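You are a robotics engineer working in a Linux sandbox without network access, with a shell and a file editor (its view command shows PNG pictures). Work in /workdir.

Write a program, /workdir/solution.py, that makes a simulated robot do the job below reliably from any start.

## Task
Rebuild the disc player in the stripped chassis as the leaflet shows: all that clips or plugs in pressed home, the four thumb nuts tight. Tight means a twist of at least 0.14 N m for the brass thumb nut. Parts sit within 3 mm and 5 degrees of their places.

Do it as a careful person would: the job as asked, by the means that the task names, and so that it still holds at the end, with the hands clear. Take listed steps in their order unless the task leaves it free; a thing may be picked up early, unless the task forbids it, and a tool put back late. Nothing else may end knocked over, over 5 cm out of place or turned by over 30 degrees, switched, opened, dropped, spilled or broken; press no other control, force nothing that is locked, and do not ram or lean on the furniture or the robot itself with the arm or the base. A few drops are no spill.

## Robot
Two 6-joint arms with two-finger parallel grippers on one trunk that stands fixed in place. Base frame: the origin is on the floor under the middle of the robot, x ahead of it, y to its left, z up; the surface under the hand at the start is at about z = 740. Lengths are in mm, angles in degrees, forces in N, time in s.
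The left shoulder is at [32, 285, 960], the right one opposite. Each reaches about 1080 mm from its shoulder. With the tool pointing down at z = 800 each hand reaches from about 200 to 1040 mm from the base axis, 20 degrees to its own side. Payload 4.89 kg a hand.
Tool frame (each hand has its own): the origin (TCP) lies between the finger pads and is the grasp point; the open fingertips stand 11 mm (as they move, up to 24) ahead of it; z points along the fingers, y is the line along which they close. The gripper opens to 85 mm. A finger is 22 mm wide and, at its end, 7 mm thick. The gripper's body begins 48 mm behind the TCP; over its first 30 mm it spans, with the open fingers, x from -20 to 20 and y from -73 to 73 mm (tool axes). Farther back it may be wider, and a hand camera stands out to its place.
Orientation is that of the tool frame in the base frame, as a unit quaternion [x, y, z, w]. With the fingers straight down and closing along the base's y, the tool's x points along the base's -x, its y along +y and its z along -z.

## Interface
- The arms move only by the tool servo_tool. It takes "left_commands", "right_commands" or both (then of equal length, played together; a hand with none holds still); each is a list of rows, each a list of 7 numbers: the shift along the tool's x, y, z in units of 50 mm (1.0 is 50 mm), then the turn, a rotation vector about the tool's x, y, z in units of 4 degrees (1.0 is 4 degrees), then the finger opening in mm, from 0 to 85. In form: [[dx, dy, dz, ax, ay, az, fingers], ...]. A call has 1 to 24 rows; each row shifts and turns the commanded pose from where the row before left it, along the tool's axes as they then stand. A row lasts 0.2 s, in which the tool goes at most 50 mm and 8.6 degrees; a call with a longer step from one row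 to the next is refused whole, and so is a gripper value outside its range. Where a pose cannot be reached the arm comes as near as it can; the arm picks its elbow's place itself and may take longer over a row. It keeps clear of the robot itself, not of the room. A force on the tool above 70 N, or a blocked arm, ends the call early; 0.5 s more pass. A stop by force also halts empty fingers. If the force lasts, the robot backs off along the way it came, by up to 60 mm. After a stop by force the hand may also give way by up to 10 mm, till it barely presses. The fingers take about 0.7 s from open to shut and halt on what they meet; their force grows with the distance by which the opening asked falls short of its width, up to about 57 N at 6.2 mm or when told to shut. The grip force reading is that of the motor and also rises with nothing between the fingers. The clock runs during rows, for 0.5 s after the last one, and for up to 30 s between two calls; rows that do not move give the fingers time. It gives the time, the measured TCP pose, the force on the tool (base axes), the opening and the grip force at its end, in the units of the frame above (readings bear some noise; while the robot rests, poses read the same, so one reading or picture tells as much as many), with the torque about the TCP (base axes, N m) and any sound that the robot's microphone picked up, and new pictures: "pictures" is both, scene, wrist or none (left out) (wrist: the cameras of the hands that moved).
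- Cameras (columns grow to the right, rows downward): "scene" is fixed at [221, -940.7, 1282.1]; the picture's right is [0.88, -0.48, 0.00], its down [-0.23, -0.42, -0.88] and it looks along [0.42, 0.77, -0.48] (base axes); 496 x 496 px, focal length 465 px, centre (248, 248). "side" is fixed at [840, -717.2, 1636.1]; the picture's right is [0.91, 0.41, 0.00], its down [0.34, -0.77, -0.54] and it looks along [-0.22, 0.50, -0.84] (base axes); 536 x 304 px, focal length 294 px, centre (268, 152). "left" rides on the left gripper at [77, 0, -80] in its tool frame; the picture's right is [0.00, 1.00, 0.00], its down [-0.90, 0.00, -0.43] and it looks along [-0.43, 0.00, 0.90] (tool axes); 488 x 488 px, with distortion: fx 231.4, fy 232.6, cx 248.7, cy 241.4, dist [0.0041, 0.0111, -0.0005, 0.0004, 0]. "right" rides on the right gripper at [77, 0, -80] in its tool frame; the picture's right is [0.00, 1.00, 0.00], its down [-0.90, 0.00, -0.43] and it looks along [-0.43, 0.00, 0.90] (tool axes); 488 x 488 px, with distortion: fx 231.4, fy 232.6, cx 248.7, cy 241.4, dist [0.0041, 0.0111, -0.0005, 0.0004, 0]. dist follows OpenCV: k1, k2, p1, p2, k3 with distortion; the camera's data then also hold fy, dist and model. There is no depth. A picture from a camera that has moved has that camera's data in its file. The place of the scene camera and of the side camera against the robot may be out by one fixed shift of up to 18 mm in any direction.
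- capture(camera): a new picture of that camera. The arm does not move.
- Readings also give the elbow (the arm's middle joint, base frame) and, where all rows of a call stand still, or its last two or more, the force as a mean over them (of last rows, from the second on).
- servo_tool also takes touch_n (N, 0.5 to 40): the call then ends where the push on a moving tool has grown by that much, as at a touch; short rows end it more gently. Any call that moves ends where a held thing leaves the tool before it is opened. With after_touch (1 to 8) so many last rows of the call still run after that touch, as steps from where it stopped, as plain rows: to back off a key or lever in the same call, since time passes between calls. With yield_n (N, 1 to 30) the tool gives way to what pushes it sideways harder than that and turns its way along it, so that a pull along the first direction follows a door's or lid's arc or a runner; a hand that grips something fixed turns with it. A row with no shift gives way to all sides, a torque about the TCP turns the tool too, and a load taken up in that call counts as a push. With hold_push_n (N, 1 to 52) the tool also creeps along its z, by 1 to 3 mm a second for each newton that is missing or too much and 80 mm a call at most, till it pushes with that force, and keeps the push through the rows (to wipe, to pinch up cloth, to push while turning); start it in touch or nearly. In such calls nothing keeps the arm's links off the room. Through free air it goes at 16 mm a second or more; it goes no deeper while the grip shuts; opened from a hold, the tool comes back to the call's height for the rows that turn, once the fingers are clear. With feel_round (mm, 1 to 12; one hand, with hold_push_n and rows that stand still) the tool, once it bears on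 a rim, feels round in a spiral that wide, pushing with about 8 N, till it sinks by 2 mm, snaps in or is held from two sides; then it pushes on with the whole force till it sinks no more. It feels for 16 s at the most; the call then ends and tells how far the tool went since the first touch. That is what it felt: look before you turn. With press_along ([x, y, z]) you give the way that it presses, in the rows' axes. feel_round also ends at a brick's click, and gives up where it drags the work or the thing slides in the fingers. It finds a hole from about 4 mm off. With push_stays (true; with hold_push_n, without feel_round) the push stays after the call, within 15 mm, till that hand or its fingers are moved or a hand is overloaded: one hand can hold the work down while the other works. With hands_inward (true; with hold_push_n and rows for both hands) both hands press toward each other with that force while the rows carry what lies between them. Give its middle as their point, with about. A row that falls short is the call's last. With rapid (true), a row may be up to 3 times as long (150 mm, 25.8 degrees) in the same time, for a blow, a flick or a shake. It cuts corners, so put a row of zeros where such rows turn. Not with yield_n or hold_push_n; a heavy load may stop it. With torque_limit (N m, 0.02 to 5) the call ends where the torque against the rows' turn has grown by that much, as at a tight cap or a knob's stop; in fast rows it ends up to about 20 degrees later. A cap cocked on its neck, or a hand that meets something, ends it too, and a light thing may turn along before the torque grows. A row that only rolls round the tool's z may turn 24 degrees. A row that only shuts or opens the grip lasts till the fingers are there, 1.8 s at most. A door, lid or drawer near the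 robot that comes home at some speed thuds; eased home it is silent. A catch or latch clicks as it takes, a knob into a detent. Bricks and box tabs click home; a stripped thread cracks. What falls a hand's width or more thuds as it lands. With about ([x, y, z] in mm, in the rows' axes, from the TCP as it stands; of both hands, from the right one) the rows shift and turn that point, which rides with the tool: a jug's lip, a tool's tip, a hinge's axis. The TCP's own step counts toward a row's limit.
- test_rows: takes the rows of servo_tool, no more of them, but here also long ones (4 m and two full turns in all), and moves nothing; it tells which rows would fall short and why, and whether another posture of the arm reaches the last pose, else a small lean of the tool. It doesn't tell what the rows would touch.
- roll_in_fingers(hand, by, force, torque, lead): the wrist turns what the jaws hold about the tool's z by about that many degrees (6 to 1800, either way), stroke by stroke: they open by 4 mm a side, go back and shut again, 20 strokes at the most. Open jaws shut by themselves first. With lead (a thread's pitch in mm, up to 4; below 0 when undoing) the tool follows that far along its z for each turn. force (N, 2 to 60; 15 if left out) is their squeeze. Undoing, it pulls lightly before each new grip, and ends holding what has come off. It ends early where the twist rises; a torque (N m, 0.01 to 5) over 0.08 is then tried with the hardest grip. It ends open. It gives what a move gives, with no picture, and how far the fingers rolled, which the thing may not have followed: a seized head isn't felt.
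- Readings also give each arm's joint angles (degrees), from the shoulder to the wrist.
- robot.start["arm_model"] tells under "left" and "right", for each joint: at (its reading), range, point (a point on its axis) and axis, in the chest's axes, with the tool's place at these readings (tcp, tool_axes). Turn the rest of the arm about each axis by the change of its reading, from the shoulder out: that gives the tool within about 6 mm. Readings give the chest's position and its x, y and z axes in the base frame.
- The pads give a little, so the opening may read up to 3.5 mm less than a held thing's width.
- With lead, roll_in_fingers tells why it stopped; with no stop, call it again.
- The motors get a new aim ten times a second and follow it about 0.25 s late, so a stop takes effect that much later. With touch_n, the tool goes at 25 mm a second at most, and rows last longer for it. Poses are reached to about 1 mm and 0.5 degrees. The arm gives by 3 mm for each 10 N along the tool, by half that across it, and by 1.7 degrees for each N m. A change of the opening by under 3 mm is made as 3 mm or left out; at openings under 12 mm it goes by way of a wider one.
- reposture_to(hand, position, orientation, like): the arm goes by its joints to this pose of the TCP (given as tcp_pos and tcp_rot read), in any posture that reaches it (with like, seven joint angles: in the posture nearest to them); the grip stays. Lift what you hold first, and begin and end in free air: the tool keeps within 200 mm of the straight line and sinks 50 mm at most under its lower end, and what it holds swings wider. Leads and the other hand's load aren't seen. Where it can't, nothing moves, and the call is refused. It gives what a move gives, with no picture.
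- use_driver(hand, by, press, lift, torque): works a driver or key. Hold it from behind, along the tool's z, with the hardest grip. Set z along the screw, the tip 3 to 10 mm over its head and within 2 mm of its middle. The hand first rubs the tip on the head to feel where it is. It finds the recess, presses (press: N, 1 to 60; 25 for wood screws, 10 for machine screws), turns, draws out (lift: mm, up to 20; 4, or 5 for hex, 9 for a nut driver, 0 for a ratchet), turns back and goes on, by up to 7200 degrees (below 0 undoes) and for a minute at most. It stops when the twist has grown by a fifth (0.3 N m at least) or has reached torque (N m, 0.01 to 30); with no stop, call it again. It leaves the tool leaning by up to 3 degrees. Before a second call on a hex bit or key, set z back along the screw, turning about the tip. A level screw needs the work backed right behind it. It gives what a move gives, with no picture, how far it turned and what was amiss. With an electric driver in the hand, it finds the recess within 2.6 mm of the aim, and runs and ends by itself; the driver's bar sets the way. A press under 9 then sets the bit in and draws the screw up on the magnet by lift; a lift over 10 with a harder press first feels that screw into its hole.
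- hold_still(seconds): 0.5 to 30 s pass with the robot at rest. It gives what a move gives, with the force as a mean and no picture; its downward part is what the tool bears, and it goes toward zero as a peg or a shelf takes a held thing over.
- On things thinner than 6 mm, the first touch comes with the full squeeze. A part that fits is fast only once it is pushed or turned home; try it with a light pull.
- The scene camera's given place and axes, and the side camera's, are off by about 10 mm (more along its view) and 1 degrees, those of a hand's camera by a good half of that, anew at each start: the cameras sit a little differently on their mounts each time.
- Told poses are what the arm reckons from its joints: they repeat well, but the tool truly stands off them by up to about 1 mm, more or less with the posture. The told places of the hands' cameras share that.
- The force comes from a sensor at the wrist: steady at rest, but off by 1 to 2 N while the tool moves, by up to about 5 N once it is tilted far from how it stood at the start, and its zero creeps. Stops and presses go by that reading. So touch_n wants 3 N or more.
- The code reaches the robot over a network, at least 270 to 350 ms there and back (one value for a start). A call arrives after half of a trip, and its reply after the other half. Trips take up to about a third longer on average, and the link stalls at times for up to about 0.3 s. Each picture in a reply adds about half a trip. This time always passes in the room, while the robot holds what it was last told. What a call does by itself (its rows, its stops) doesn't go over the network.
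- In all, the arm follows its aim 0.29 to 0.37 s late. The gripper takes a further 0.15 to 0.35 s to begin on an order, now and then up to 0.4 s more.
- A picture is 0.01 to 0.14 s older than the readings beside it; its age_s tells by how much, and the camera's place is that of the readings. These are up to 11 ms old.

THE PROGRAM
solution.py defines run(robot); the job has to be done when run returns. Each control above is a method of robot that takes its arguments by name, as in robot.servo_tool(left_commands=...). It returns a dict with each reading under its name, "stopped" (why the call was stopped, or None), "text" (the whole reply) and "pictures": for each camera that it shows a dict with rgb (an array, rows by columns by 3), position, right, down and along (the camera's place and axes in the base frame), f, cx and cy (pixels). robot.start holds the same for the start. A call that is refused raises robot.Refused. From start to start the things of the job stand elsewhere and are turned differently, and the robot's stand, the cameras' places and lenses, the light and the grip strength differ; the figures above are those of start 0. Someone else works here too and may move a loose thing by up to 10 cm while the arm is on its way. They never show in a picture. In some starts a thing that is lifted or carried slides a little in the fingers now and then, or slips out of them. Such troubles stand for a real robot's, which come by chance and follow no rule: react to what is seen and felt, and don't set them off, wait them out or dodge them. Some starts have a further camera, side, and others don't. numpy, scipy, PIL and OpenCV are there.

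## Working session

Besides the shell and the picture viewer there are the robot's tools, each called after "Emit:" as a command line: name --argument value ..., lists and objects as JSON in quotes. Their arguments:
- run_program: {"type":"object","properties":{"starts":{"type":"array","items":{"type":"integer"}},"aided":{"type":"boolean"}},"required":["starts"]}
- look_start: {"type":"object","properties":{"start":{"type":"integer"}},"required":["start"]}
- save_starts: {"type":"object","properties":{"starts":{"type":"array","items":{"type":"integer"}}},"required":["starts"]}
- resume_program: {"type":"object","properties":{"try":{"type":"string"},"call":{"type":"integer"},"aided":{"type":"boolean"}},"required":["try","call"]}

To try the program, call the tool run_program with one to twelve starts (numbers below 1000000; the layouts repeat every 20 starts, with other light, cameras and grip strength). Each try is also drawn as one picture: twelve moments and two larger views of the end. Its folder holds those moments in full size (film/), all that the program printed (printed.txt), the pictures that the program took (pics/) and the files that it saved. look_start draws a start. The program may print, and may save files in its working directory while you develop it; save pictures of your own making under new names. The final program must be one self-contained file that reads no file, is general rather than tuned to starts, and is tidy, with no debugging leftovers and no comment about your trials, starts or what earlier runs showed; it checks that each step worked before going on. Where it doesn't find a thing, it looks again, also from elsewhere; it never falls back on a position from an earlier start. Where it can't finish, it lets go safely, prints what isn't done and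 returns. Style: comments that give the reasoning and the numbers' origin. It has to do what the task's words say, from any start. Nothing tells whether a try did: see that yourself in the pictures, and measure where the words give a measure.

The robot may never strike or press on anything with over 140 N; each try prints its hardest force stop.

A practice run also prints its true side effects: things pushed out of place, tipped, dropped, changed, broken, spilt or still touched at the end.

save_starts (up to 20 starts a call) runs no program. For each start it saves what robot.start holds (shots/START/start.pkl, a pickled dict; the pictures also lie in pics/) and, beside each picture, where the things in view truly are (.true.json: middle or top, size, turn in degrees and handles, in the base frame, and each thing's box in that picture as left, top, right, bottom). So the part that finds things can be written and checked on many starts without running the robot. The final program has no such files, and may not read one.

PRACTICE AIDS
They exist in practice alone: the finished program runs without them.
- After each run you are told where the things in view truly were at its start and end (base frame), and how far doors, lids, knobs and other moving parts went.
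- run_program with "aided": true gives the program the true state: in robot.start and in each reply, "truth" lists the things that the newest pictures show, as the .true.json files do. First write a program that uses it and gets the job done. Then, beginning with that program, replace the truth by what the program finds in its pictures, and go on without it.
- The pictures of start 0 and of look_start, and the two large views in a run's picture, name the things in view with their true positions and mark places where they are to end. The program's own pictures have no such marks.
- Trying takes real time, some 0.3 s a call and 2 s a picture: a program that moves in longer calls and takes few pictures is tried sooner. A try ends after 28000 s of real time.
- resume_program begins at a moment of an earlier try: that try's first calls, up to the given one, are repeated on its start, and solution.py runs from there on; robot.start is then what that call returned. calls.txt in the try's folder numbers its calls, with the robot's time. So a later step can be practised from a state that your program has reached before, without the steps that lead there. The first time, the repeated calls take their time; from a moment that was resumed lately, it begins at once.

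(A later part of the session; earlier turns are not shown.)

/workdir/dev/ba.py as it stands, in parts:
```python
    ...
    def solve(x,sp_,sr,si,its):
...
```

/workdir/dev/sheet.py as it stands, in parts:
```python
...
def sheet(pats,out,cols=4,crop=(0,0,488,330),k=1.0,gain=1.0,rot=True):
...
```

View /workdir/view/a.png

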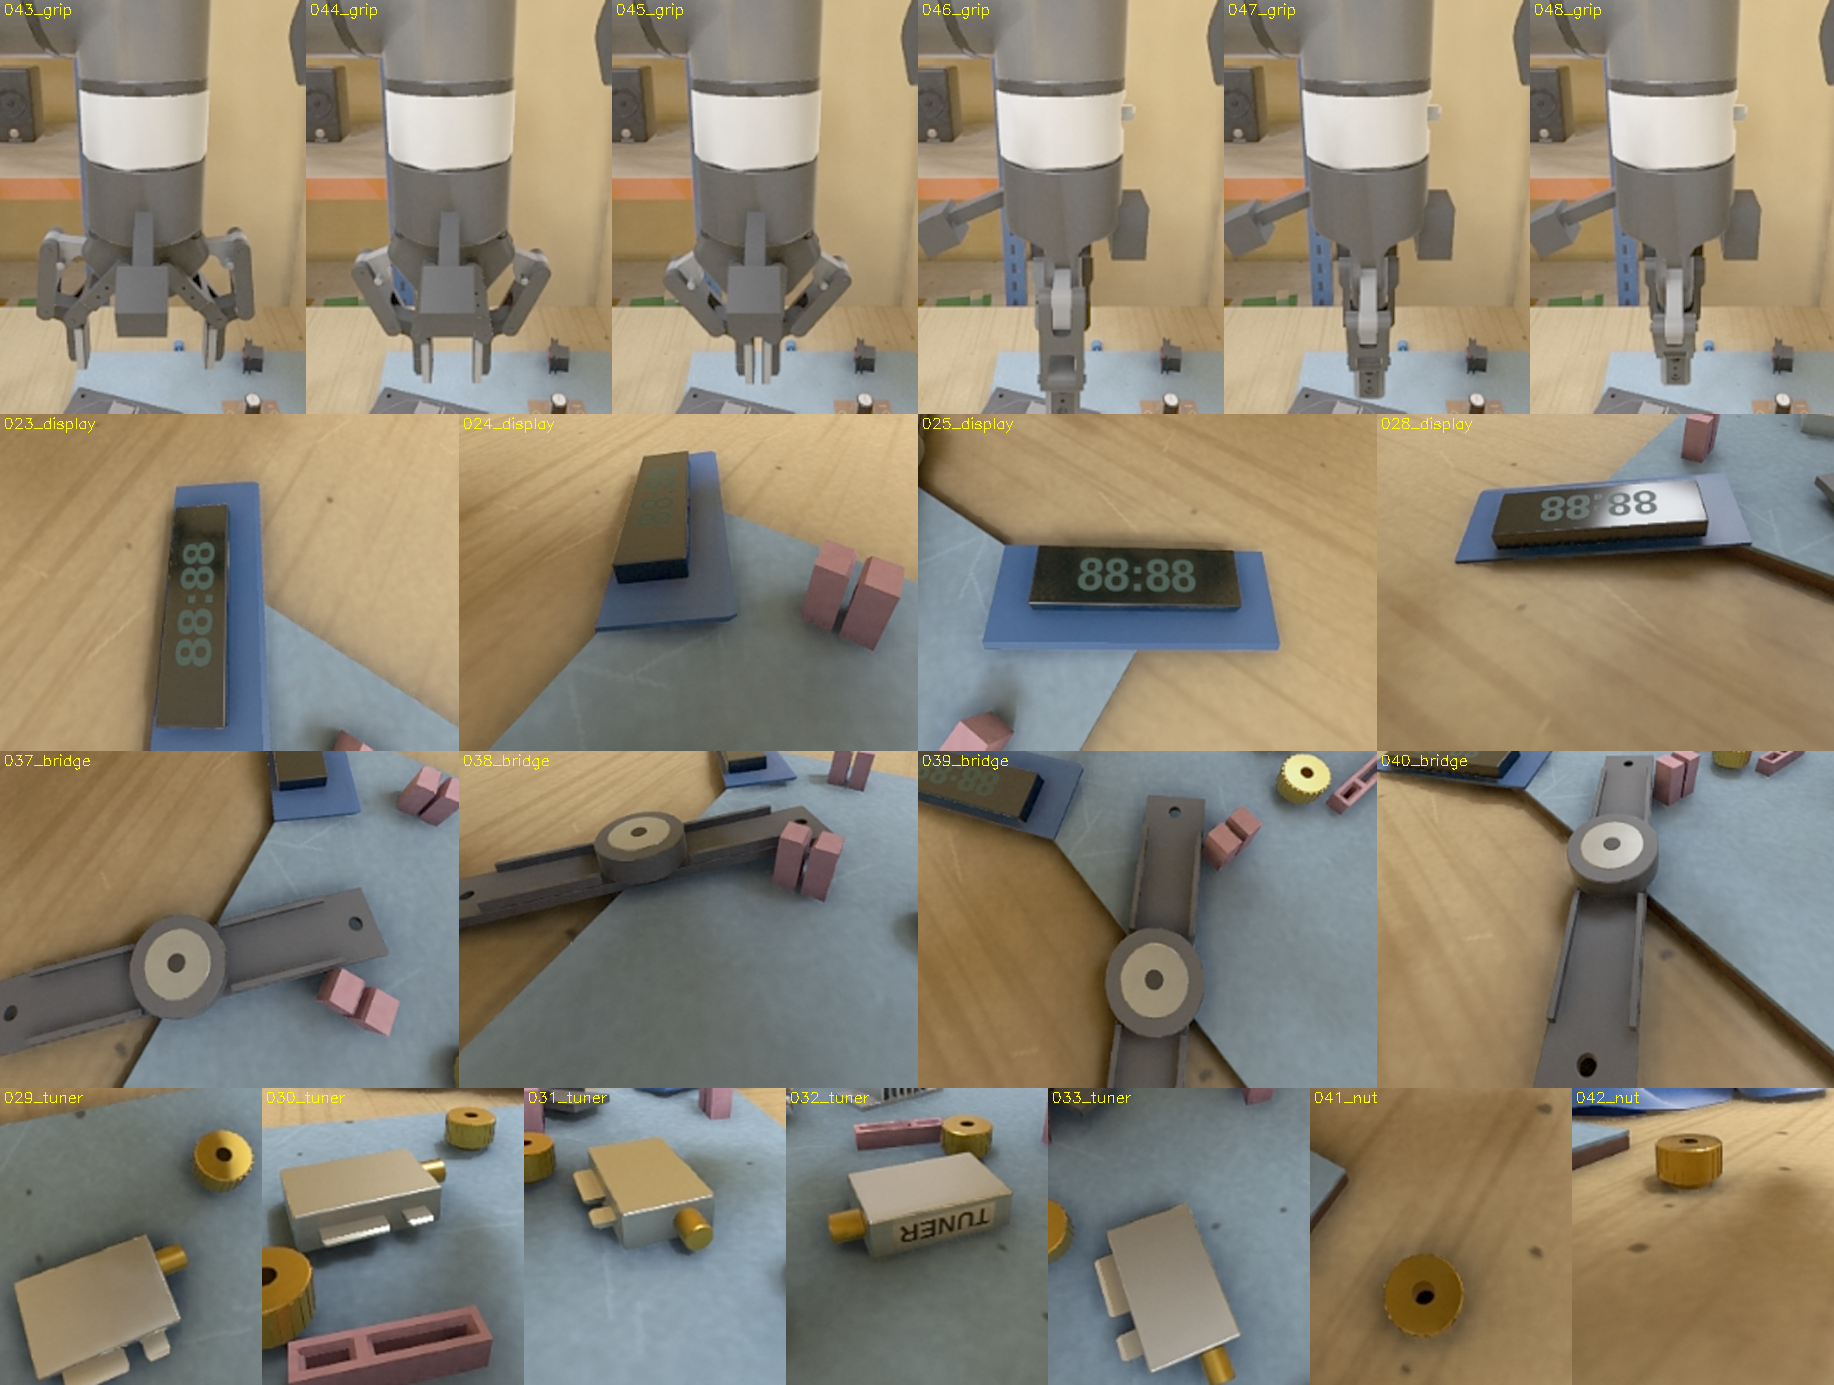

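```bash
cd /workdir && cat > dev/ortho.py <<'E'
import pickle,numpy as np,cv2
from scipy.spatial.transform import Rotation as Rot
def load(n): return pickle.load(open(f'/workdir/dev/{n}.pkl','rb'))
def proj(v,X):
    q=(X-v['p'])@v['R']; x=q[...,0]/q[...,2];y=q[...,1]/q[...,2];r=x*x+y*y;k=v['dist'];s=1+k[0]*r+k[1]*r*r
    return np.stack([v['K'][0,0]*(x*s+2*k[2]*x*y+k[3]*(r+2*x*x))+v['K'][0,2],v['K'][1,1]*(y*s+k[2]*(r+2*y*y)+2*k[3]*x*y)+v['K'][1,2]],-1)
def plane(v,o,ex,ey,rx,ry,s=5,grid=10,gain=1.4,label=''):
    """picture right = ex, up = ey"""
    a=np.arange(rx[0],rx[1],1/s);b=np.arange(ry[1],ry[0],-1/s)
    X=np.array(o,float)+a[None,:,None]*np.array(ex,float)+b[:,None,None]*np.array(ey,float)
    m=proj(v,X).astype(np.float32)
    im=cv2.remap(np.ascontiguousarray(v['rgb'][...,::-1]),m[...,0],m[...,1],cv2.INTER_CUBIC); im=(255*(im/255.)**(1/gain)).astype(np.uint8); o2=im.copy()
    for g in np.arange(np.ceil(rx[0]/grid)*grid,rx[1],grid):
        u=int(round((g-rx[0])*s)); cv2.line(o2,(u,0),(u,len(b)),(255,0,255),1); cv2.putText(im,'%d'%g,(u+1,10),0,0.33,(0,0,255),1); cv2.putText(o2,'%d'%g,(u+1,10),0,0.33,(0,0,255),1)
    for g in np.arange(np.ceil(ry[0]/grid)*grid,ry[1],grid):
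        u=int(round((ry[1]-g)*s)); cv2.line(o2,(0,u),(len(a),u),(255,0,255),1); cv2.putText(im,'%d'%g,(0,u-2),0,0.33,(0,0,255),1); cv2.putText(o2,'%d'%g,(0,u-2),0,0.33,(0,0,255),1)
    im=cv2.addWeighted(im,0.7,o2,0.3,0); cv2.putText(im,label,(25,len(b)-5),0,0.5,(0,255,255),1); return im
def pack(ims,out,W=1800):
    x=y=h=0;pos=[]
    for im in ims:
        if x+im.shape[1]>W: x=0;y+=h+4;h=0
        pos.append((x,y));x+=im.shape[1]+4;h=max(h,im.shape[0])
    o=np.zeros((y+h,W,3),np.uint8)
    for im,(x,y) in zip(ims,pos): o[y:y+im.shape[0],x:x+im.shape[1]]=im
    cv2.imwrite(out,o)
def ax(yaw): 
    a=np.radians(yaw); return np.array([np.cos(a),np.sin(a),0]),np.array([-np.sin(a),np.cos(a),0])
E
python3 - <<'E'
import sys;sys.path.insert(0,'dev')
from ortho import *
v3,v4,v5=load('v3'),load('v4l'),load('v5')
X,Y=ax(0);Z=np.array([0,0,1.])
ims=[plane(v3['025_dec'],[550,-337,749.6],X,Y,(-72,72),(-48,48),4,label='decoder z1.6'),
 plane(v4['012_mains'],[784,365,749.6],*ax(90),(-72,72),(-48,48),4,label='mains z1.6'),
 plane(v4['014_mains'],[784,365,776],*ax(90),(-72,72),(-48,48),4,label='mains z28'),
 plane(v4['004_drive'],[647,360,753],X,Y,(-72,72),(-72,72),4,label='drive z5'),
 plane(v5['002_chas'],[577,-75,756],X,Y,(-105,0),(-100,100),2.88,label='chassis z8'),
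 plane(v5['000_chas'],[577,-75,756],X,Y,(-105,-15),(-190,-46),4,label='chassis z8'),
 plane(v5['005_chas'],[577,-75,756],X,Y,(15,110),(46,190),4,label='chassis z8'),]
pack(ims,'view/a.png',1740+120)
E
```

```text
(no output)
```

View /workdir/view/a.png

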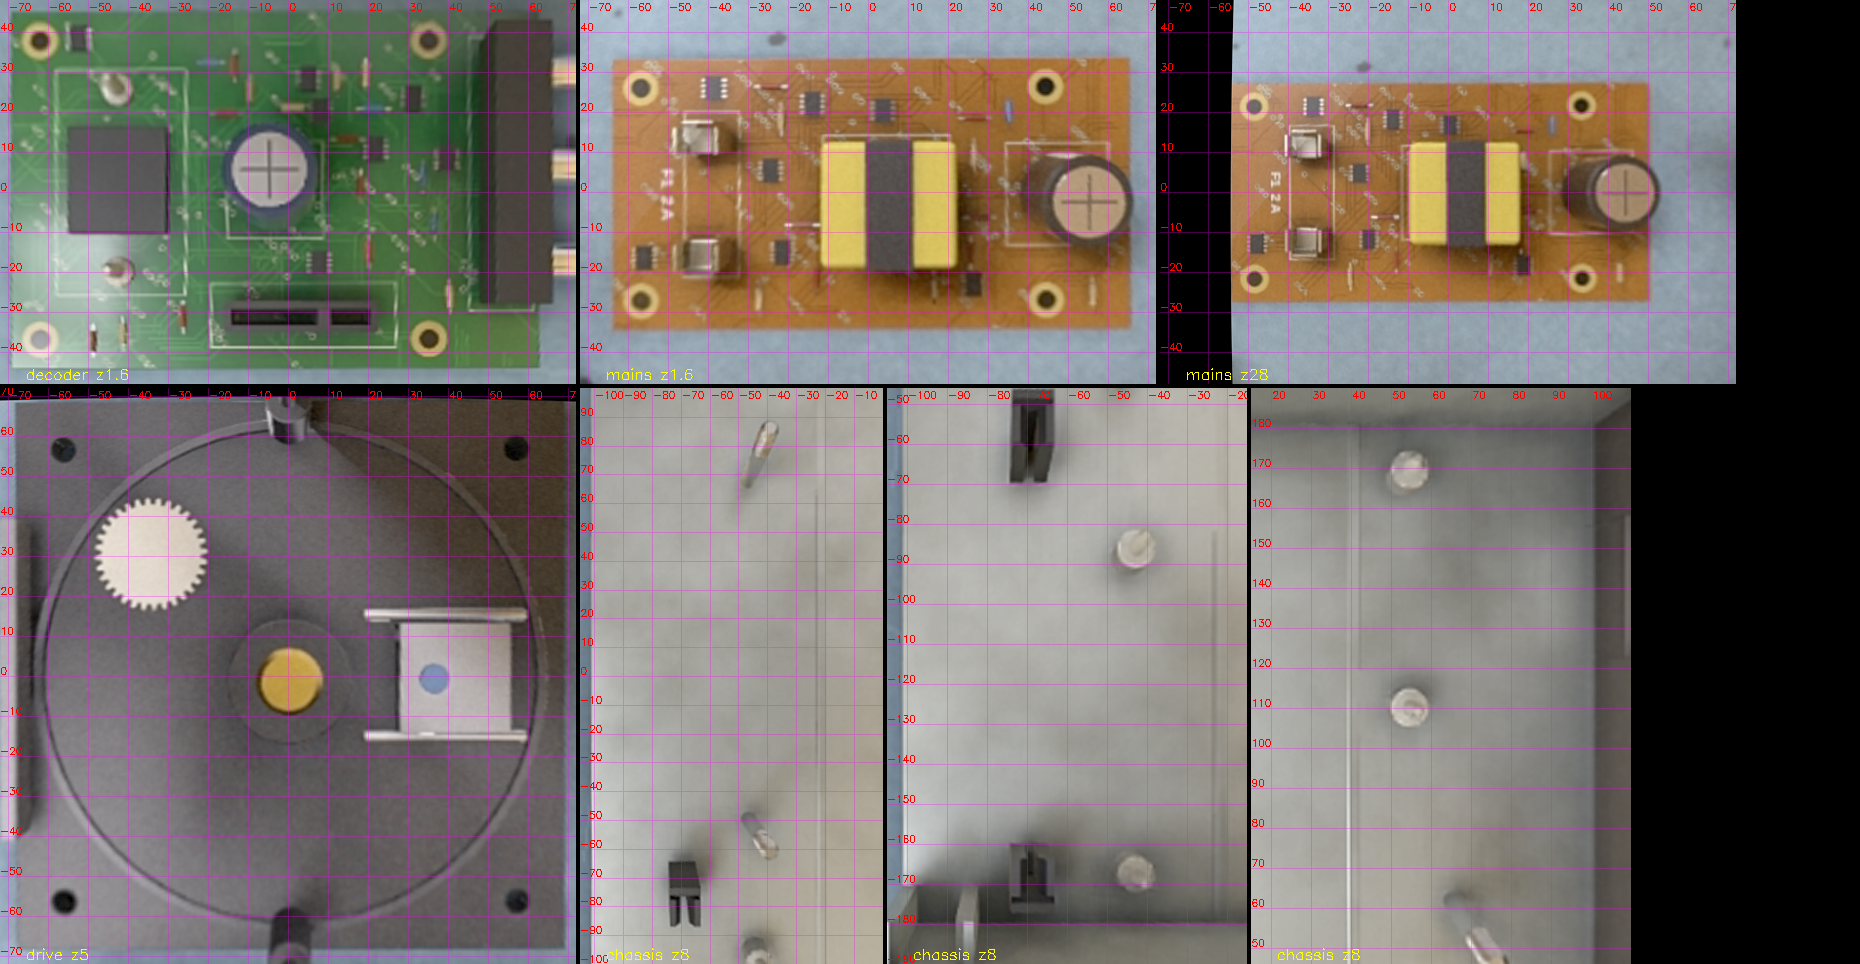

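```bash
mkdir -p /workdir/src && cd /workdir && cat > src/a_geometry.py <<'E'
import itertools

import cv2
import numpy as np
from scipy.spatial.transform import Rotation

# ---------------------------------------------------------------------------------------------
# Poses: 4 x 4 matrices, lengths in mm, angles in degrees
# ---------------------------------------------------------------------------------------------

X, Y, Z = np.eye(3)


def pose(position=(0, 0, 0), rotation=None):
    matrix = np.eye(4)
    matrix[:3, 3] = position
    if rotation is not None:
        matrix[:3, :3] = rotation
    return matrix


def shift(x, y, z):
    return pose((x, y, z))


def turn(axis, degrees):
    return pose(rotation=cv2.Rodrigues(np.asarray(axis, float) * np.radians(degrees))[0])


def inverse(matrix):
    return pose(-matrix[:3, :3].T @ matrix[:3, 3], matrix[:3, :3].T)


def apply(matrix, points):
    return np.asarray(points, float) @ matrix[:3, :3].T + matrix[:3, 3]


def twist(step):
    """The pose of a small step: three shifts, then a rotation vector in degrees."""
    return pose(step[:3], cv2.Rodrigues(np.radians(np.asarray(step[3:], float)))[0])


def step_of(matrix):
    """The reverse of twist()."""
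    return np.r_[matrix[:3, 3], Rotation.from_matrix(matrix[:3, :3]).as_rotvec(degrees=True)]


def moved(matrix, offset):
    """The pose shifted along the base axes."""
    return pose(offset) @ matrix


def apart(a, b):
    """Distance and angle between two poses."""
    step = step_of(inverse(a) @ b)
    return np.linalg.norm(step[:3]), np.linalg.norm(step[3:])


def unit(vectors):
    return vectors / np.maximum(np.linalg.norm(vectors, axis=-1, keepdims=True), 1e-9)


def swing(start, end):
    """The least rotation that takes one direction to another."""
    axis = np.cross(start, end)
    if np.linalg.norm(axis) < 1e-9 and start @ end < 0:
        axis = np.cross(start, X if abs(start[0]) < 0.9 else Y)
        return turn(unit(axis), 180)
    return turn(unit(axis), np.degrees(np.arctan2(np.linalg.norm(axis), start @ end)))


def wrap(degrees):
    return (degrees + 180) % 360 - 180


# ---------------------------------------------------------------------------------------------
# Solids: unions of boxes and cylinders, for seeing and for keeping clear
# ---------------------------------------------------------------------------------------------

def box(material, x, y, z):
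    return [(material, -1, *np.sort([x, y, z]).T)]


def rod(material, centre, diameter, span, axis=2):
    """A cylinder along an axis; centre holds its other two coordinates."""
    low = np.insert(np.array(centre, float) - diameter / 2, axis, min(span))
    high = np.insert(np.array(centre, float) + diameter / 2, axis, max(span))
    return [(material, axis, low, high)]


def spot(material, centre, diameter, z):
    """A hole or a printed disc in a face that looks up: only its outline matters."""
    return rod(material, centre, diameter, (z - 0.5, z + 0.1 / diameter))


def mirrored(pieces, axis=1):
    flip = np.where(np.arange(3) == axis, -1, 1)
    return pieces + [(material, along, np.minimum(low * flip, high * flip),
                      np.maximum(low * flip, high * flip))
                     for material, along, low, high in pieces]


def across(width):
    return -width / 2, width / 2


class Solid:
    def __init__(self, pieces):
        self.pieces = pieces
        self.material = np.array([piece[0] for piece in pieces])
        self.axis, self.low, self.high = (np.array([piece[k] for piece in pieces])
                                          for k in (1, 2, 3))
        self.middle, self.half = (self.low + self.high) / 2, (self.high - self.low) / 2
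        self.round = (self.axis[:, None] >= 0) & (self.axis[:, None] != np.arange(3))
        self.radius = (self.half * self.round).max(1)
        self.centre = (self.low.min(0) + self.high.max(0)) / 2
        self.size = self.high.max(0) - self.low.min(0)
        self.extent = np.linalg.norm(self.size) / 2
        self.cache = {}

    def cast(self, origin, rays):
        """Where rays first meet the solid: distance (inf for a miss), piece, and face (the
        axis of its normal, or 3 for a round side)."""
        rays = np.where(np.abs(rays) < 1e-9, 1e-9, rays)
        offset = np.atleast_2d(origin)[:, None] - self.middle
        mid, width = -offset / rays[:, None], self.half / np.abs(rays[:, None])
        a = np.maximum((rays * rays) @ self.round.T, 1e-12)
        b = (rays[:, None] * offset * self.round).sum(2)
        root = b * b - a * ((offset * offset * self.round).sum(2) - self.radius ** 2)
        chord = np.sqrt(np.maximum(root, 0))
        is_box = self.axis < 0
        enter = np.dstack([mid - width, np.where(is_box, -np.inf, (-b - chord) / a)])
        leave = np.minimum((mid + width).min(2), np.where(is_box, np.inf, (chord - b) / a))
        first = enter.max(2)
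        first = np.where((first < leave) & (first > 0), first, np.inf)
        piece, each = first.argmin(1), np.arange(len(rays))
        return first[each, piece], piece, enter[each, piece].argmax(1)

    def distance(self, points):
        """Signed distance of points from the solid."""
        offset = np.abs(points[:, None] - self.middle)
        radial = np.sqrt((offset * offset * self.round).sum(2)) - self.radius
        out = np.dstack([np.where(self.round, -1e3, offset - self.half),
                         np.where(self.axis < 0, -1e3, radial)])
        return (np.linalg.norm(np.maximum(out, 0), axis=2) + np.minimum(out.max(2), 0)).min(1)

    def creases(self, spacing):
        """Points along every box edge and cylinder rim, with their tangents."""
        if spacing not in self.cache:
            points, tangents = [], []
            for middle, half, along, radius in zip(self.middle, self.half, self.axis, self.radius):
                for k in range(3) if along < 0 else [along]:
                    w, u, v = np.roll(np.eye(3), -k, axis=0)
                    if along < 0:
                        line = spread(half[k], spacing)[:, None] * w
                        for a, b in itertools.product((-1, 1), repeat=2):
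                            points.append(middle + half * (a * u + b * v) + line)
                            tangents.append(np.tile(w, (len(line), 1)))
                    else:
                        count = max(8, int(2 * np.pi * radius / spacing))
                        angle = np.linspace(0, 2 * np.pi, count, endpoint=False)[:, None]
                        for end in (-1, 1):
                            points.append(middle + end * half * w
                                          + radius * (np.cos(angle) * u + np.sin(angle) * v))
                            tangents.append(np.cos(angle) * v - np.sin(angle) * u)
            self.cache[spacing] = np.vstack(points), np.vstack(tangents)
        return self.cache[spacing]

    def outline(self, eye, spacing):
        """The creases, and the two lines along which each cylinder's side turns from the eye."""
        points, tangents = ([each] for each in self.creases(spacing))
        for i in np.flatnonzero(self.axis >= 0):
            w = np.eye(3)[self.axis[i]]
            toward = (eye - self.middle[i]) * self.round[i]
            sine = self.radius[i] / max(np.linalg.norm(toward), 1e-9)
            line = spread(self.half[i] @ w, spacing)[:, None] * w
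            for side in (-1, 1) if sine < 1 else ():
                out = unit(toward) * sine + side * np.cross(w, unit(toward)) * np.sqrt(1 - sine ** 2)
                points.append(self.middle[i] + self.radius[i] * out + line)
                tangents.append(np.tile(w, (len(line), 1)))
        return np.vstack(points), np.vstack(tangents)


def spread(half, spacing):
    """Even steps from -half to half, short of the ends; none on a line under 2 mm."""
    count = max(1, round(2 * half / spacing)) if half >= 1 else 0
    return half * (2 * (np.arange(count) + 0.5) / max(count, 1) - 1)


def first_hit(things, origin, rays):
    """Distance along each unit ray to the nearest of the things, given as (solid, pose)."""
    nearest = np.full(len(rays), np.inf)
    for solid, place in things:
        back = inverse(place)
        start, local = apply(back, origin), rays @ back[:3, :3].T
        near = np.linalg.norm(np.cross(solid.centre - start, local), axis=1) < solid.extent
        if near.any():
            nearest[near] = np.minimum(nearest[near], solid.cast(start, local[near])[0])
    return nearest
E
cat > src/c_vision.py <<'E'
# ---------------------------------------------------------------------------------------------
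# Seeing: fitting the edges of a solid to the hand cameras' pictures
# ---------------------------------------------------------------------------------------------

class View:
    """One picture of a hand camera."""

    def __init__(self, picture, eye, opening):
        self.eye, self.opening = eye, opening
        self.focal = np.array([picture["f"], picture.get("fy", picture["f"])])
        self.centre = np.array([picture["cx"], picture["cy"]])
        self.dist = picture.get("dist", np.zeros(5))
        self.told = told_place(picture)
        self.rgb = picture["rgb"]
        self.image = cv2.GaussianBlur(self.rgb.astype(np.float32), (0, 0), 0.6)

    @property
    def camera(self):
        return self.told @ self.eye.mount

    def project(self, points):
        """Pixels of points given in the camera's frame, by OpenCV's lens model."""
        depth = np.maximum(points[..., 2], 1e-3)
        x, y = np.clip(points[..., 0] / depth, -2, 2), np.clip(points[..., 1] / depth, -2, 2)
        k1, k2, p1, p2, k3 = self.dist
        r = x * x + y * y
        scale = 1 + r * (k1 + r * (k2 + r * k3))
        return np.stack([x * scale + 2 * p1 * x * y + p2 * (r + 2 * x * x),
                         y * scale + p1 * (r + 2 * y * y) + 2 * p2 * x * y],
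                        axis=-1) * self.focal + self.centre

    def inside(self, pixels, border=6):
        return ((pixels > border) & (pixels < np.array(self.rgb.shape[1::-1]) - border)).all(-1)


def told_place(picture):
    axes = np.column_stack([picture["right"], picture["down"], picture["along"]])
    return pose(picture["position"], Rotation.from_matrix(axes).as_matrix())


def sample(image, pixels):
    """Bilinear lookup of an array of pixels whose last axis is (column, row)."""
    grid = pixels.reshape(-1, pixels.shape[-2], 2).astype(np.float32)
    found = cv2.remap(image, grid, None, cv2.INTER_LINEAR, borderMode=cv2.BORDER_REPLICATE)
    return found.reshape(pixels.shape[:-1] + image.shape[2:])


class Edges:
    """The edges that a solid should show in a view, and the contrast found across each.

    place is the solid's pose in the camera's frame; hiders are (solid, pose) in that frame too.
    strength[i, k] tells how much of an edge lies offsets[k] pixels beside point i, and
    slope[i] how far that point's image moves across the edge for each unit of a twist()."""

    def __init__(self, view, solid, place, hiders, reach, spacing):
        eye = inverse(place)[:3, 3]
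        points, tangents = solid.outline(eye, spacing)
        seen = apply(place, points)
        keep = view.inside(view.project(seen)) & (seen[:, 2] > 20)
        points, tangents, seen = points[keep], tangents[keep], seen[keep]
        self.points = points[:0]
        if not keep.any():
            return
        # Two rays pass the edge by a hair: it shows if one of them ends there, and if they
        # end on different faces, depths or materials.
        depth, ray = np.linalg.norm(points - eye, axis=1), unit(points - eye)
        aside = np.cross(ray, tangents)
        (d1, piece1, face1), (d2, piece2, face2) = (
            solid.cast(eye, unit(points + side * 0.004 * unit(aside) - eye)) for side in (-1, 1))
        d1, d2 = np.minimum(d1, 1e4), np.minimum(d2, 1e4)
        keep = (np.abs(np.minimum(d1, d2) - depth) < 0.5) & (np.linalg.norm(aside, axis=1) > 0.25)
        keep &= ((np.abs(d1 - d2) > 0.7) | (face1 != face2)
                 | (solid.material[piece1] != solid.material[piece2]))
        if keep.any():
            keep[keep] = first_hit(hiders, np.zeros(3), unit(seen[keep])) > depth[keep] - 1.5
        self.points, seen = points[keep], seen[keep]
        if not keep.any():
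            return
        self.pixels = view.project(seen)
        motion = np.stack([view.project(seen + 0.01 * axis) - self.pixels
                           for axis in place[:3, :3].T], axis=1) / 0.01
        along = unit(np.einsum("nk,nkp->np", tangents[keep], motion))
        self.normals = along[:, ::-1] * (1, -1)
        push = np.einsum("nkp,np->nk", motion, self.normals)
        self.slope = np.hstack([push, np.radians(np.cross(self.points, push))])
        # Colour profiles in half-pixel steps, on three lines side by side to tame the grain.
        steps = np.arange(-reach - 1, reach + 1.1, 0.5)
        self.offsets = steps[1:-1]
        lines = (self.pixels[:, None, None] + np.array([-1.3, 0, 1.3])[:, None, None]
                 * along[:, None, None] + steps[:, None] * self.normals[:, None, None])
        colour = sample(view.image, lines)
        profile = colour.mean(1)
        self.contrast = np.linalg.norm(profile[:, 2:] - profile[:, :-2], axis=2)
        askew = np.linalg.norm(colour[:, 2] - colour[:, 0], axis=2)[:, 1:-1] / 2.6
        # Saturating at about 10 levels a pixel keeps a glint from outvoting a faint true edge.
        clear = np.maximum(self.contrast - askew - 1.5, 0)
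        self.strength = clear / (clear + 10)

    def __len__(self):
        return len(self.points)

    def nearest(self, expected, width):
        """For each point, the offset of the likeliest edge near the expected one, and a weight."""
        c = self.contrast
        peak = (c[:, 1:-1] >= c[:, :-2]) & (c[:, 1:-1] > c[:, 2:])
        bend = np.minimum(c[:, :-2] - 2 * c[:, 1:-1] + c[:, 2:], -1e-6)
        where = self.offsets[1:-1] + 0.25 * np.clip((c[:, :-2] - c[:, 2:]) / bend, -1, 1)
        worth = peak * self.strength[:, 1:-1] / (1 + ((where - expected[:, None]) / width) ** 2) ** 2
        each, best = np.arange(len(c)), worth.argmax(1)
        return where[each, best], worth[each, best]


def best_step(sets, slopes, scale, start):
    """The step, within about scale of start, that lays the edges on the most contrast.

    A random search that narrows on its best tries, so that no single wrong edge can trap it."""
    strength, slope = np.vstack([edges.strength for edges in sets]), np.vstack(slopes)
    random = np.random.default_rng(0)
    few = random.permutation(len(slope))[:500]
    strength, slope = strength[few], slope[few]
    ridge = strength - cv2.blur(strength, (17, 1), borderType=cv2.BORDER_REFLECT)
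    mean, root = np.zeros(len(scale)), np.diag(scale)
    best = mean
    for count, soften in ((2500, 2.5), (800, 2.0), (600, 1.5), (400, 1.0)):
        table = np.pad(cv2.GaussianBlur(ridge, (13, 1), soften), ((0, 0), (1, 1)))
        tries = np.vstack([best, mean + random.normal(size=(count, len(scale))) @ root.T])
        column = np.rint(2 * tries @ slope.T).astype(int) + table.shape[1] // 2
        score = table[np.arange(len(slope)), np.clip(column, 0, table.shape[1] - 1)].mean(1)
        score -= 0.002 * (((tries - start) / scale) ** 2).sum(1)
        top = tries[np.argsort(-score)[:20]]
        best, mean = top[0], top[:8].mean(0)
        root = np.linalg.cholesky(np.cov(top.T) + np.diag((0.03 * scale) ** 2))
    return best


def refine_step(sets, slopes, scale, start, step, width):
    """Robust least squares on the nearest edges, drawn toward start as firmly as scale says."""
    slope = np.vstack(slopes)
    for narrowing in (1.5, 1.2, 1.0, 1.0):
        found = [edges.nearest(each @ step, width * narrowing) for edges, each in zip(sets, slopes)]
        offset, weight = (np.concatenate(column) for column in zip(*found))
        normal = (slope.T * weight) @ slope + np.diag(1 / scale ** 2)
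        step = np.linalg.solve(normal, (slope.T * weight) @ offset + start / scale ** 2)
    return step
E
cat > dev/dims.py <<'E'
"""Fit model dimensions to calibrated views (dev)."""
import sys,pickle
exec(open('/workdir/src/a_geometry.py').read()); exec(open('/workdir/src/c_vision.py').read())
np.set_printoptions(precision=2,suppress=True,linewidth=170)
class E0: mount=np.eye(4)
def views(n,keys):
    D=pickle.load(open(f'/workdir/dev/{n}.pkl','rb'));out=[]
    for k,v in D.items():
        if any(s in k for s in keys):
            w=View(dict(f=v['K'][0,0],fy=v['K'][1,1],cx=v['K'][0,2],cy=v['K'][1,2],dist=v['dist'],rgb=v['rgb'],position=v['p'],right=v['R'][:,0],down=v['R'][:,1],along=v['R'][:,2]),E0,85);w.name=k;w.fix=np.eye(4);out.append(w)
    return out
FING=[(Solid(mirrored(box('d',(-45,45),(38,150),(-10,135)))),inverse(pose((77,0,-80),np.array([[0,1,0],[-.903,0,-.43],[-.43,0,.903]]).T))@shift(0,0,-120))]
FING=[(Solid(mirrored(box('d',(-16,16),(38,80),(-90,16)))+box('d',(-40,40),(-40,40),(-150,-55))),FING[0][1]@shift(0,0,120))]
def fitdims(fn,P,T,V,fixed=(),scale=(3,3,.3,.2,.2,2),sd=1.5,spacing=1.5,free=0.25):
    P=dict(P);P0=dict(P);keys=[k for k in P if k not in fixed];nk=len(keys);nv=len(V)
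    mk=lambda P:Solid(fn(type('P',(),P)))
    for v in V: v.fix=np.eye(4)
    scale=np.array(scale,float);tot=np.zeros(6+nk+6*nv)
    for it,(reach,width) in enumerate([(14,0),(6,2.5),(5,2),(4,1.5),(4,1.2),(3,1),(3,.8),(3,.7),(3,.7)]):
        S=mk(P);sets=[];sl=[]
        S2=[mk({**P,k:P[k]+0.01}) for k in keys]
        for i,v in enumerate(V):
            e=Edges(v,S,inverse(v.camera)@T@v.fix,FING,reach,spacing)
            if not len(e): continue
            J=np.zeros((len(e),len(tot)));J[:,:6]=e.slope;J[:,6+nk+6*i:12+nk+6*i]=e.slope
            d=np.array([np.abs(Solid([p]).distance(e.points))+0.01*np.sort(np.where(Solid([p]).round[0],0,np.abs(np.abs(e.points-(p[2]+p[3])/2)-(p[3]-p[2])/2)),axis=1)[:,1] for p in S.pieces]).argmin(0)
            f=(e.points-S.low[d])/(S.high[d]-S.low[d])
            for j,s2 in enumerate(S2): J[:,6+j]=((s2.low[d]+f*(s2.high[d]-s2.low[d])-e.points)*e.slope[:,:3]).sum(1)/0.01
            sets.append(e);sl.append(J)
        sc=np.r_[scale,[sd]*nk,np.tile([free]*3+[free/5]*3,nv)]
        if it==0: st=np.r_[best_step(sets,[j[:,:6] for j in sl],scale,np.zeros(6)),np.zeros(nk+6*nv)]
        else: st=refine_step(sets,sl,sc,-tot,np.zeros(len(tot)),width)
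        tot+=st;T=T@twist(st[:6])
        for j,k in enumerate(keys): P[k]+=st[6+j]
        for i,v in enumerate(V): v.fix=v.fix@twist(st[6+nk+6*i:12+nk+6*i])
    print({k:round(float(x),2) for k,x in P.items()},'pose',step_of(T))
    return mk(P),T,P
def draw(v,S,T,k=3,size=None,gain=1.5,hid=None):
    e=Edges(v,S,inverse(v.camera)@T@getattr(v,'fix',np.eye(4)),FING if hid is None else hid,2,1.0)
    if not len(e): return np.zeros((10,10,3),np.uint8)
    lo=np.maximum(e.pixels.min(0)-8,0).astype(int);hi=np.minimum(e.pixels.max(0)+8,487).astype(int)
    if size: k=size/(hi-lo).max()
    im=cv2.resize(np.ascontiguousarray(v.rgb[lo[1]:hi[1],lo[0]:hi[0],::-1]),None,fx=k,fy=k,interpolation=cv2.INTER_CUBIC);im=(255*(im/255.)**(1/gain)).astype(np.uint8)
    for p in (e.pixels-lo+.5)*k-.5: cv2.circle(im,tuple(np.rint(p*8).astype(int).tolist()),6,(255,0,255),-1,cv2.LINE_AA,3)
    return np.ascontiguousarray(im[::-1,::-1])
from ortho import pack
E
cat > dev/m1.py <<'E'
from dims import *
ims=[]
def dec(p): return (box('green',across(p.L),across(p.W),(0,1.6))+mirrored(sum((spot('pad',(x,p.hy),p.pd,1.6)+spot('dark',(x,p.hy),p.hd,1.6) for x in(p.h1,p.h2)),[]))
  +rod('navy',(p.cx,p.cy),p.cd,(1.6,p.ch))+spot('metal',(p.cx,p.cy),p.td,p.ch)+box('dark',(p.c0,p.c1),across(p.cw),(1.6,p.cz))
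  +mirrored(rod('white',(p.px,p.py),p.sd,(1.6,p.sz))+rod('white',(p.px,p.py),p.gd,(p.sz,p.gz)))
  +box('dark',(p.s0,p.s1),(p.sy-p.sw/2,p.sy+p.sw/2),(1.6,p.sh))+box('dark',(p.r0,p.r1),across(p.rw),(1.6,p.rh)))
V=views('v3',['dec']);S,T,P=fitdims(dec,dict(L=130,W=88,hy=37.5,h1=-58.5,h2=38.5,pd=9,hd=4.3,cx=0,cy=0,cd=18,ch=28,td=15,c0=-52,c1=-26,cw=26,cz=4,px=-39,py=21.5,sd=7,sz=4.5,gd=3.5,gz=11,s0=-11,s1=25,sy=-32,sw=7,sh=8,r0=50,r1=63,rw=62,rh=16),shift(546.5,-337,748),V,scale=(2,2,1.5,.3,.3,1))
ims+=[draw(V[i],S,T,size=450) for i in(1,5)]
def mains(p): return (box('brown',across(p.L),across(p.W),(0,1.6))+mirrored(sum((spot('pad',(x,p.hy),p.pd,1.6)+spot('dark',(x,p.hy),p.hd,1.6) for x in(p.h1,p.h2)),[]))
  +box('yellow',(p.t0,p.t1),across(p.tw),(1.6,p.th))+box('dark',(p.k0,p.k1),across(p.tw+.6),(1.6,p.th+.3))+rod('dark',(p.cx,0),p.cd,(1.6,p.ch))+spot('metal',(p.cx,0),p.td,p.ch)
  +mirrored(box('metal',(p.fx-p.fw/2,p.fx+p.fw/2),(p.f0,p.f1),(1.6,p.fh))))
V=views('v4l',['mains']);S,T,P=fitdims(mains,dict(L=130,W=68,hy=27,h1=-58,h2=44,pd=9,hd=4.3,t0=-9,t1=18,tw=25,th=27.6,k0=0,k1=9.5,cx=47,cd=18,ch=22,td=15,fx=-40,fw=9,f0=9,f1=15.5,fh=14),shift(784,365,748)@turn(Z,90),V,scale=(2,2,1.5,.3,.3,1))
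ims+=[draw(V[i],S,T,size=450) for i in(5,7)]
def drive(p): return (box('dark',across(p.L),across(p.L),(0,p.t))+mirrored(mirrored(spot('hole',(p.h,p.h),p.hd,p.t)),0)+rod('dark',(0,0),p.md,(p.t,p.m1))+rod('dark',(0,0),p.td,(p.m1,p.m2))+rod('gold',(0,0),p.gd,(p.m2,p.gz))
  +rod('white',(p.wx,p.wy),p.wd,(p.t,p.wz))+box('metal',(p.s0,p.s1),across(p.sw),(p.t,p.sz))+box('grey',(-p.L/2,p.b1),across(p.bw),(p.t,p.bz))
  +mirrored(rod('dark',(0,p.py),p.pd,(p.t,p.pz))+rod('dark',(0,p.py),p.qd,(p.pz,p.qz))))
V=views('v4l',['drive']);S,T,P=fitdims(drive,dict(L=136,t=5,h=56.5,hd=6,md=22,m1=17,td=28,m2=19,gd=14,gz=23,wx=-34,wy=30,wd=27,wz=7,s0=26,s1=52,sw=26,sz=12,b1=-64.5,bw=76,bz=10,py=61,pd=9,pz=24,qd=3.5,qz=30),shift(647,360,748),V,scale=(2,2,1.5,.3,.3,1))
ims+=[draw(V[i],S,T,size=450) for i in(1,3)]
def sw(p): return (mirrored(box('dark',(p.g/2,p.t/2),across(p.w),(0,p.h)),0)+box('dark',across(p.t),across(p.n),(0,p.h))+box('dark',(p.b0,-p.t/2),across(p.bw),(p.z0,p.bh))+box('red',(p.t/2,p.r1),across(p.rw),(p.r0,p.rz)))
V=views('v4l',['switch']);S,T,P=fitdims(sw,dict(g=3.5,t=10,w=38,h=28,n=30,b0=-21,bw=24,z0=0.1,bh=23,r1=7,rw=16,r0=7,rz=21),shift(860,472,748)@turn(Z,165+90)@shift(7,0,0),V,scale=(2,2,1,.3,.3,3),spacing=1)
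ims+=[draw(V[i],S,T,size=300) for i in(0,5,11)]
pack(ims,'/workdir/view/a.png',1820)
E
cd dev && time python3 m1.py
```

```text
{'L': 131.57, 'W': 89.08, 'hy': 37.17, 'h1': -58.36, 'h2': 38.27, 'pd': 8.83, 'hd': 4.6, 'cx': 0.01, 'cy': -0.06, 'cd': 15.47, 'ch': 28.07, 'td': 15.42, 'c0': -53.88, 'c1': -26.77, 'cw': 30.1, 'cz': 4.59, 'px': -38.6, 'py': 20.56, 'sd': 6.95, 'sz': 4.01, 'gd': 2.29, 'gz': 12.65, 's0': -11.98, 's1': 24.65, 'sy': -31.37, 'sw': 7.62, 'sh': 9.14, 'r0': 50.69, 'r1': 63.75, 'rw': 56.71, 'rh': 16.07} pose [ 546.72 -336.38  748.82   -0.02    0.05    0.09]
{'L': 129.71, 'W': 67.77, 'hy': 26.68, 'h1': -57.66, 'h2': 43.71, 'pd': 8.74, 'hd': 4.55, 't0': -9.81, 't1': 17.61, 'tw': 25.64, 'th': 26.95, 'k0': -1.03, 'k1': 8.96, 'cx': 46.91, 'cd': 19.4, 'ch': 21.59, 'td': 15.37, 'fx': -39.78, 'fw': 9.54, 'f0': 10.43, 'f1': 17.2, 'fh': 13.4} pose [784.49 365.72 747.77  -0.12  -0.24  90.16]
{'L': 135.58, 't': 7.05, 'h': 55.9, 'hd': 5.98, 'md': 23.66, 'm1': 21.07, 'td': 28.26, 'm2': 20.94, 'gd': 12.02, 'gz': 23.13, 'wx': -34.05, 'wy': 30.08, 'wd': 26.85, 'wz': 8.11, 's0': 26.02, 's1': 51.98, 'sw': 25.91, 'sz': 13.89, 'b1': -64.09, 'bw': 75.39, 'bz': 14.68, 'py': 62.0, 'pd': 9.77, 'pz': 23.53, 'qd': 3.47, 'qz': 29.75} pose [647.42 360.39 747.73   0.08  -0.11   0.17]
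{'g': 3.4, 't': 10.55, 'w': 37.81, 'h': 27.79, 'n': 30.01, 'b0': -19.63, 'bw': 23.62, 'z0': 0.34, 'bh': 23.61, 'r1': 7.37, 'rw': 15.79, 'r0': 8.03, 'rz': 21.01} pose [ 858.36  466.61  748.33    0.08   -0.06 -104.42]
real	0m6.589s
user	0m9.916s
sys	0m0.235s
```

View /workdir/view/a.png

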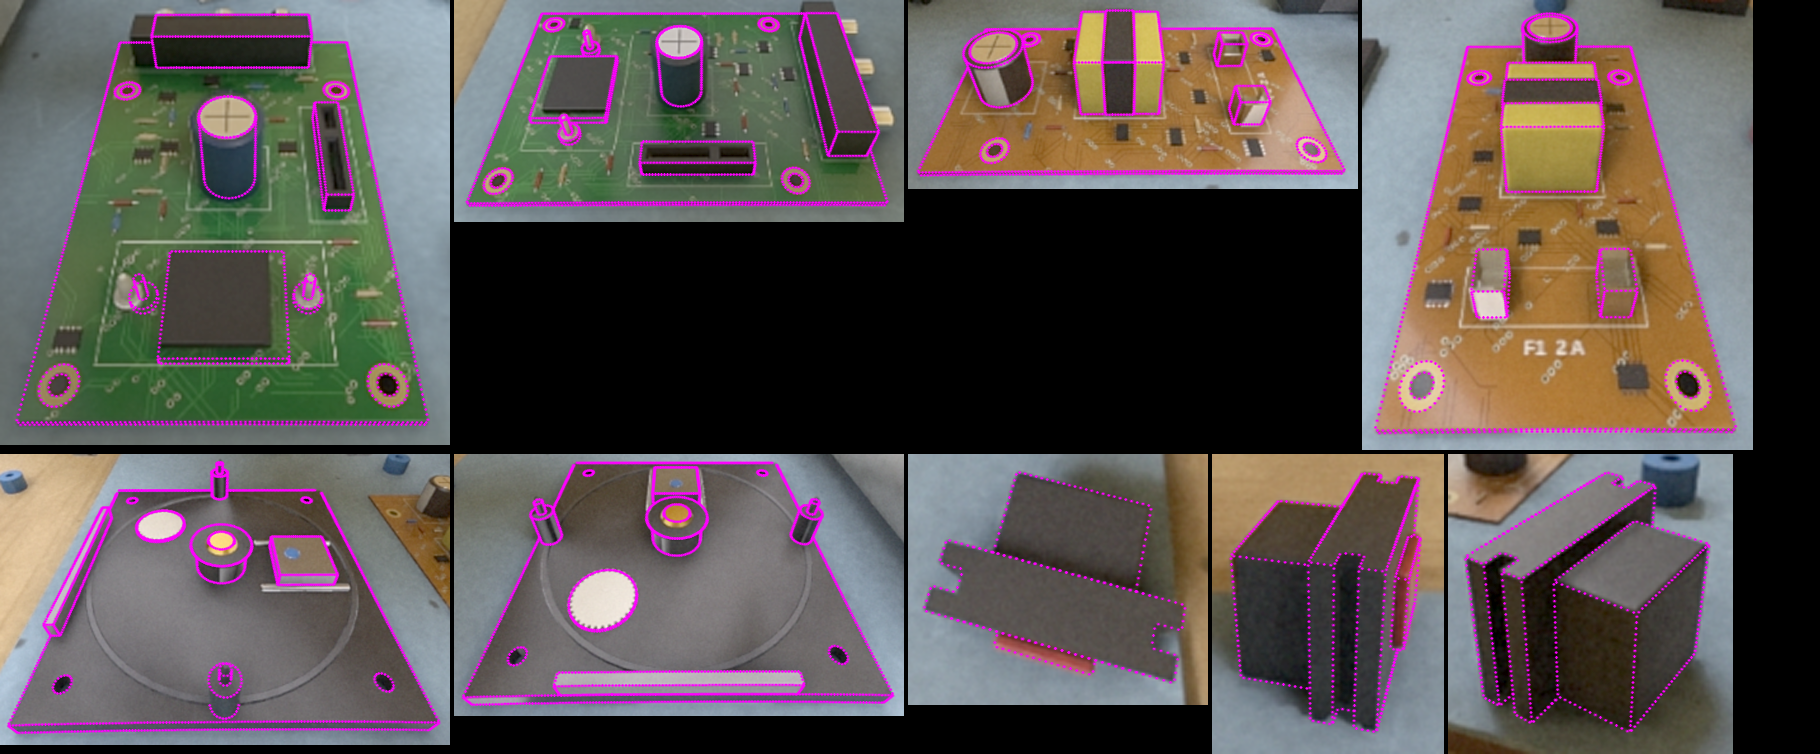

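```bash
cd /workdir/dev
cat > m2.py <<'E'
from dims import *
ims=[]
def dec(p): return (box('green',across(p.L),across(p.W),(0,1.6))+mirrored(sum((spot('pad',(x,p.hy),p.pd,1.6)+spot('dark',(x,p.hy),p.hd,1.6) for x in(p.h1,p.h2)),[]))
  +rod('navy',(p.cx,p.cy),p.cd,(1.6,p.ch))+spot('metal',(p.cx,p.cy),p.td,p.ch)+box('dark',(p.c0,p.c1),(p.c2,p.c3),(1.6,p.cz))
  +sum((rod('white',(p.px,y),p.sd,(1.6,p.sz))+rod('white',(p.px,y),p.gd,(p.sz,p.gz)) for y in(p.p1,p.p2)),[])
  +box('dark',(p.s0,p.s1),(p.sy-p.sw/2,p.sy+p.sw/2),(1.6,p.sh))+box('dark',(p.r0,p.r1),(p.r2,p.r3),(1.6,p.rh)))
V=views('v3',['dec']);S,T,P=fitdims(dec,dict(L=130,W=88,hy=37,h1=-58,h2=38,pd=9,hd=4.5,cx=0,cy=0,cd=19,ch=28,td=15,c0=-51,c1=-26,c2=-11,c3=15,cz=4,px=-39,p1=24,p2=-20,sd=7,sz=4.5,gd=3.5,gz=11,s0=-12,s1=25,sy=-31.5,sw=7.5,sh=9,r0=51,r1=64,r2=-28,r3=36,rh=16),shift(546.7,-336.4,748.8),V,fixed=('L','W'),scale=(2,2,2,.3,.3,1))
ims+=[draw(V[i],S,T,size=400) for i in(1,)]
def ch(p):
  s=box('steel',(p.x0,p.x1),across(p.W),(p.f0,p.f))+mirrored(box('steel',(p.x0,p.x1),(p.W/2-p.t,p.W/2),(p.f,p.H)))
  s+=box('steel',(p.x1-p.t,p.x1),(-p.W/2,p.n0),(p.f,p.H))+box('steel',(p.x1-p.t,p.x1),(p.n1,p.W/2),(p.f,p.H))+box('steel',(p.x1-p.t,p.x1),(p.n0,p.n1),(p.f,p.nz))
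  for x,y in [(p.dx0,p.dy0),(p.dx0,p.dy1),(p.dx1,p.dy0),(p.dx1,p.dy1),(p.mx0,p.my0),(p.mx0,p.my1),(p.mx1,p.my0),(p.mx1,p.my1)]:
    s+=rod('white',(x,y),p.sd,(p.f,p.sz))+rod('white',(x,y),p.gd,(p.sz,p.gz))
  for x in(p.ux0,p.ux1):
    for y in(p.uy0,p.uy1): s+=rod('metal',(x,y),p.ud,(p.f,p.uz))
  for y,k in((p.gy0,1),(p.gy1,-1)):
    s+=box('dark',(p.gx-p.gw/2,p.gx-p.gs/2),(y-k*p.gl,y),(p.f,p.gh))+box('dark',(p.gx+p.gs/2,p.gx+p.gw/2),(y-k*p.gl,y),(p.f,p.gh))+box('dark',(p.gx-p.gw/2,p.gx+p.gw/2),(y,y+k*p.gb),(p.f,p.gh))
  s+=mirrored(box('steel',(p.a0,p.a1),(p.ay,p.W/2-p.t),(p.f,p.ah))+box('steel',(p.a2,p.a3),(p.ay,p.W/2-p.t),(p.f,p.ah)))
  return s
V=views('v5',['chas','notch','slot','guide','stud'])
P=dict(x0=-100,x1=100,W=361,f0=8,f=11,t=2.5,H=59,n0=118,n1=149,nz=31,dx0=-47,dx1=49,dy0=-90,dy1=-164,mx0=-47,mx1=54,my0=110,my1=164,sd=8,sz=19,gd=3.5,gz=25,ux0=-49,ux1=63,uy0=-50,uy1=62,ud=5,uz=41,gy0=-62,gy1=-165,gx=-70,gw=10,gs=2.6,gl=7,gb=2.5,gh=35,a0=-99,a1=-96.5,a2=-85,a3=-82.5,ay=170,ah=44)
S,T,P=fitdims(ch,P,shift(577,-75,748),V,fixed=('H',),scale=(1,1,1,.2,.2,.2),sd=3,spacing=1.5)
ims+=[draw(V[i],S,T,k=1.45) for i in(0,2,5,7,13,19)]
pack(ims,'/workdir/view/a.png',1900)
E
time python3 m2.py
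```

```text
{'L': 130.0, 'W': 88.0, 'hy': 36.79, 'h1': -57.68, 'h2': 37.99, 'pd': 8.74, 'hd': 4.55, 'cx': 0.13, 'cy': -0.03, 'cd': 19.79, 'ch': 27.59, 'td': 15.34, 'c0': -50.0, 'c1': -26.37, 'c2': -11.03, 'c3': 14.96, 'cz': 4.56, 'px': -38.09, 'p1': 24.08, 'p2': -20.16, 'sd': 6.97, 'sz': 4.2, 'gd': 3.39, 'gz': 11.32, 's0': -11.75, 's1': 24.53, 'sy': -31.05, 'sw': 7.57, 'sh': 9.04, 'r0': 50.34, 'r1': 63.29, 'r2': -28.01, 'r3': 36.05, 'rh': 15.74} pose [ 546.49 -336.43  750.36    0.      0.02    0.09]
{'x0': -100.14, 'x1': 100.22, 'W': 361.65, 'f0': 11.36, 'f': 15.01, 't': 2.41, 'H': 59.0, 'n0': 122.52, 'n1': 153.74, 'nz': 28.83, 'dx0': -46.01, 'dx1': 50.11, 'dy0': -91.22, 'dy1': -165.17, 'mx0': -50.1, 'mx1': 51.98, 'my0': 111.0, 'my1': 165.08, 'sd': 8.16, 'sz': 22.43, 'gd': 8.28, 'gz': 22.9, 'ux0': -48.02, 'ux1': 64.13, 'uy0': -48.04, 'uy1': 63.89, 'ud': 4.84, 'uz': 44.25, 'gy0': -62.09, 'gy1': -170.26, 'gx': -70.05, 'gw': 8.86, 'gs': 2.46, 'gl': 11.07, 'gb': 0.01, 'gh': 35.43, 'a0': -100.16, 'a1': -96.67, 'a2': -85.57, 'a3': -82.0, 'ay': 169.14, 'ah': 45.34} pose [576.74 -74.44 747.41   0.01  -0.05  -0.01]
real	0m13.298s
user	0m15.707s
sys	0m0.330s
```

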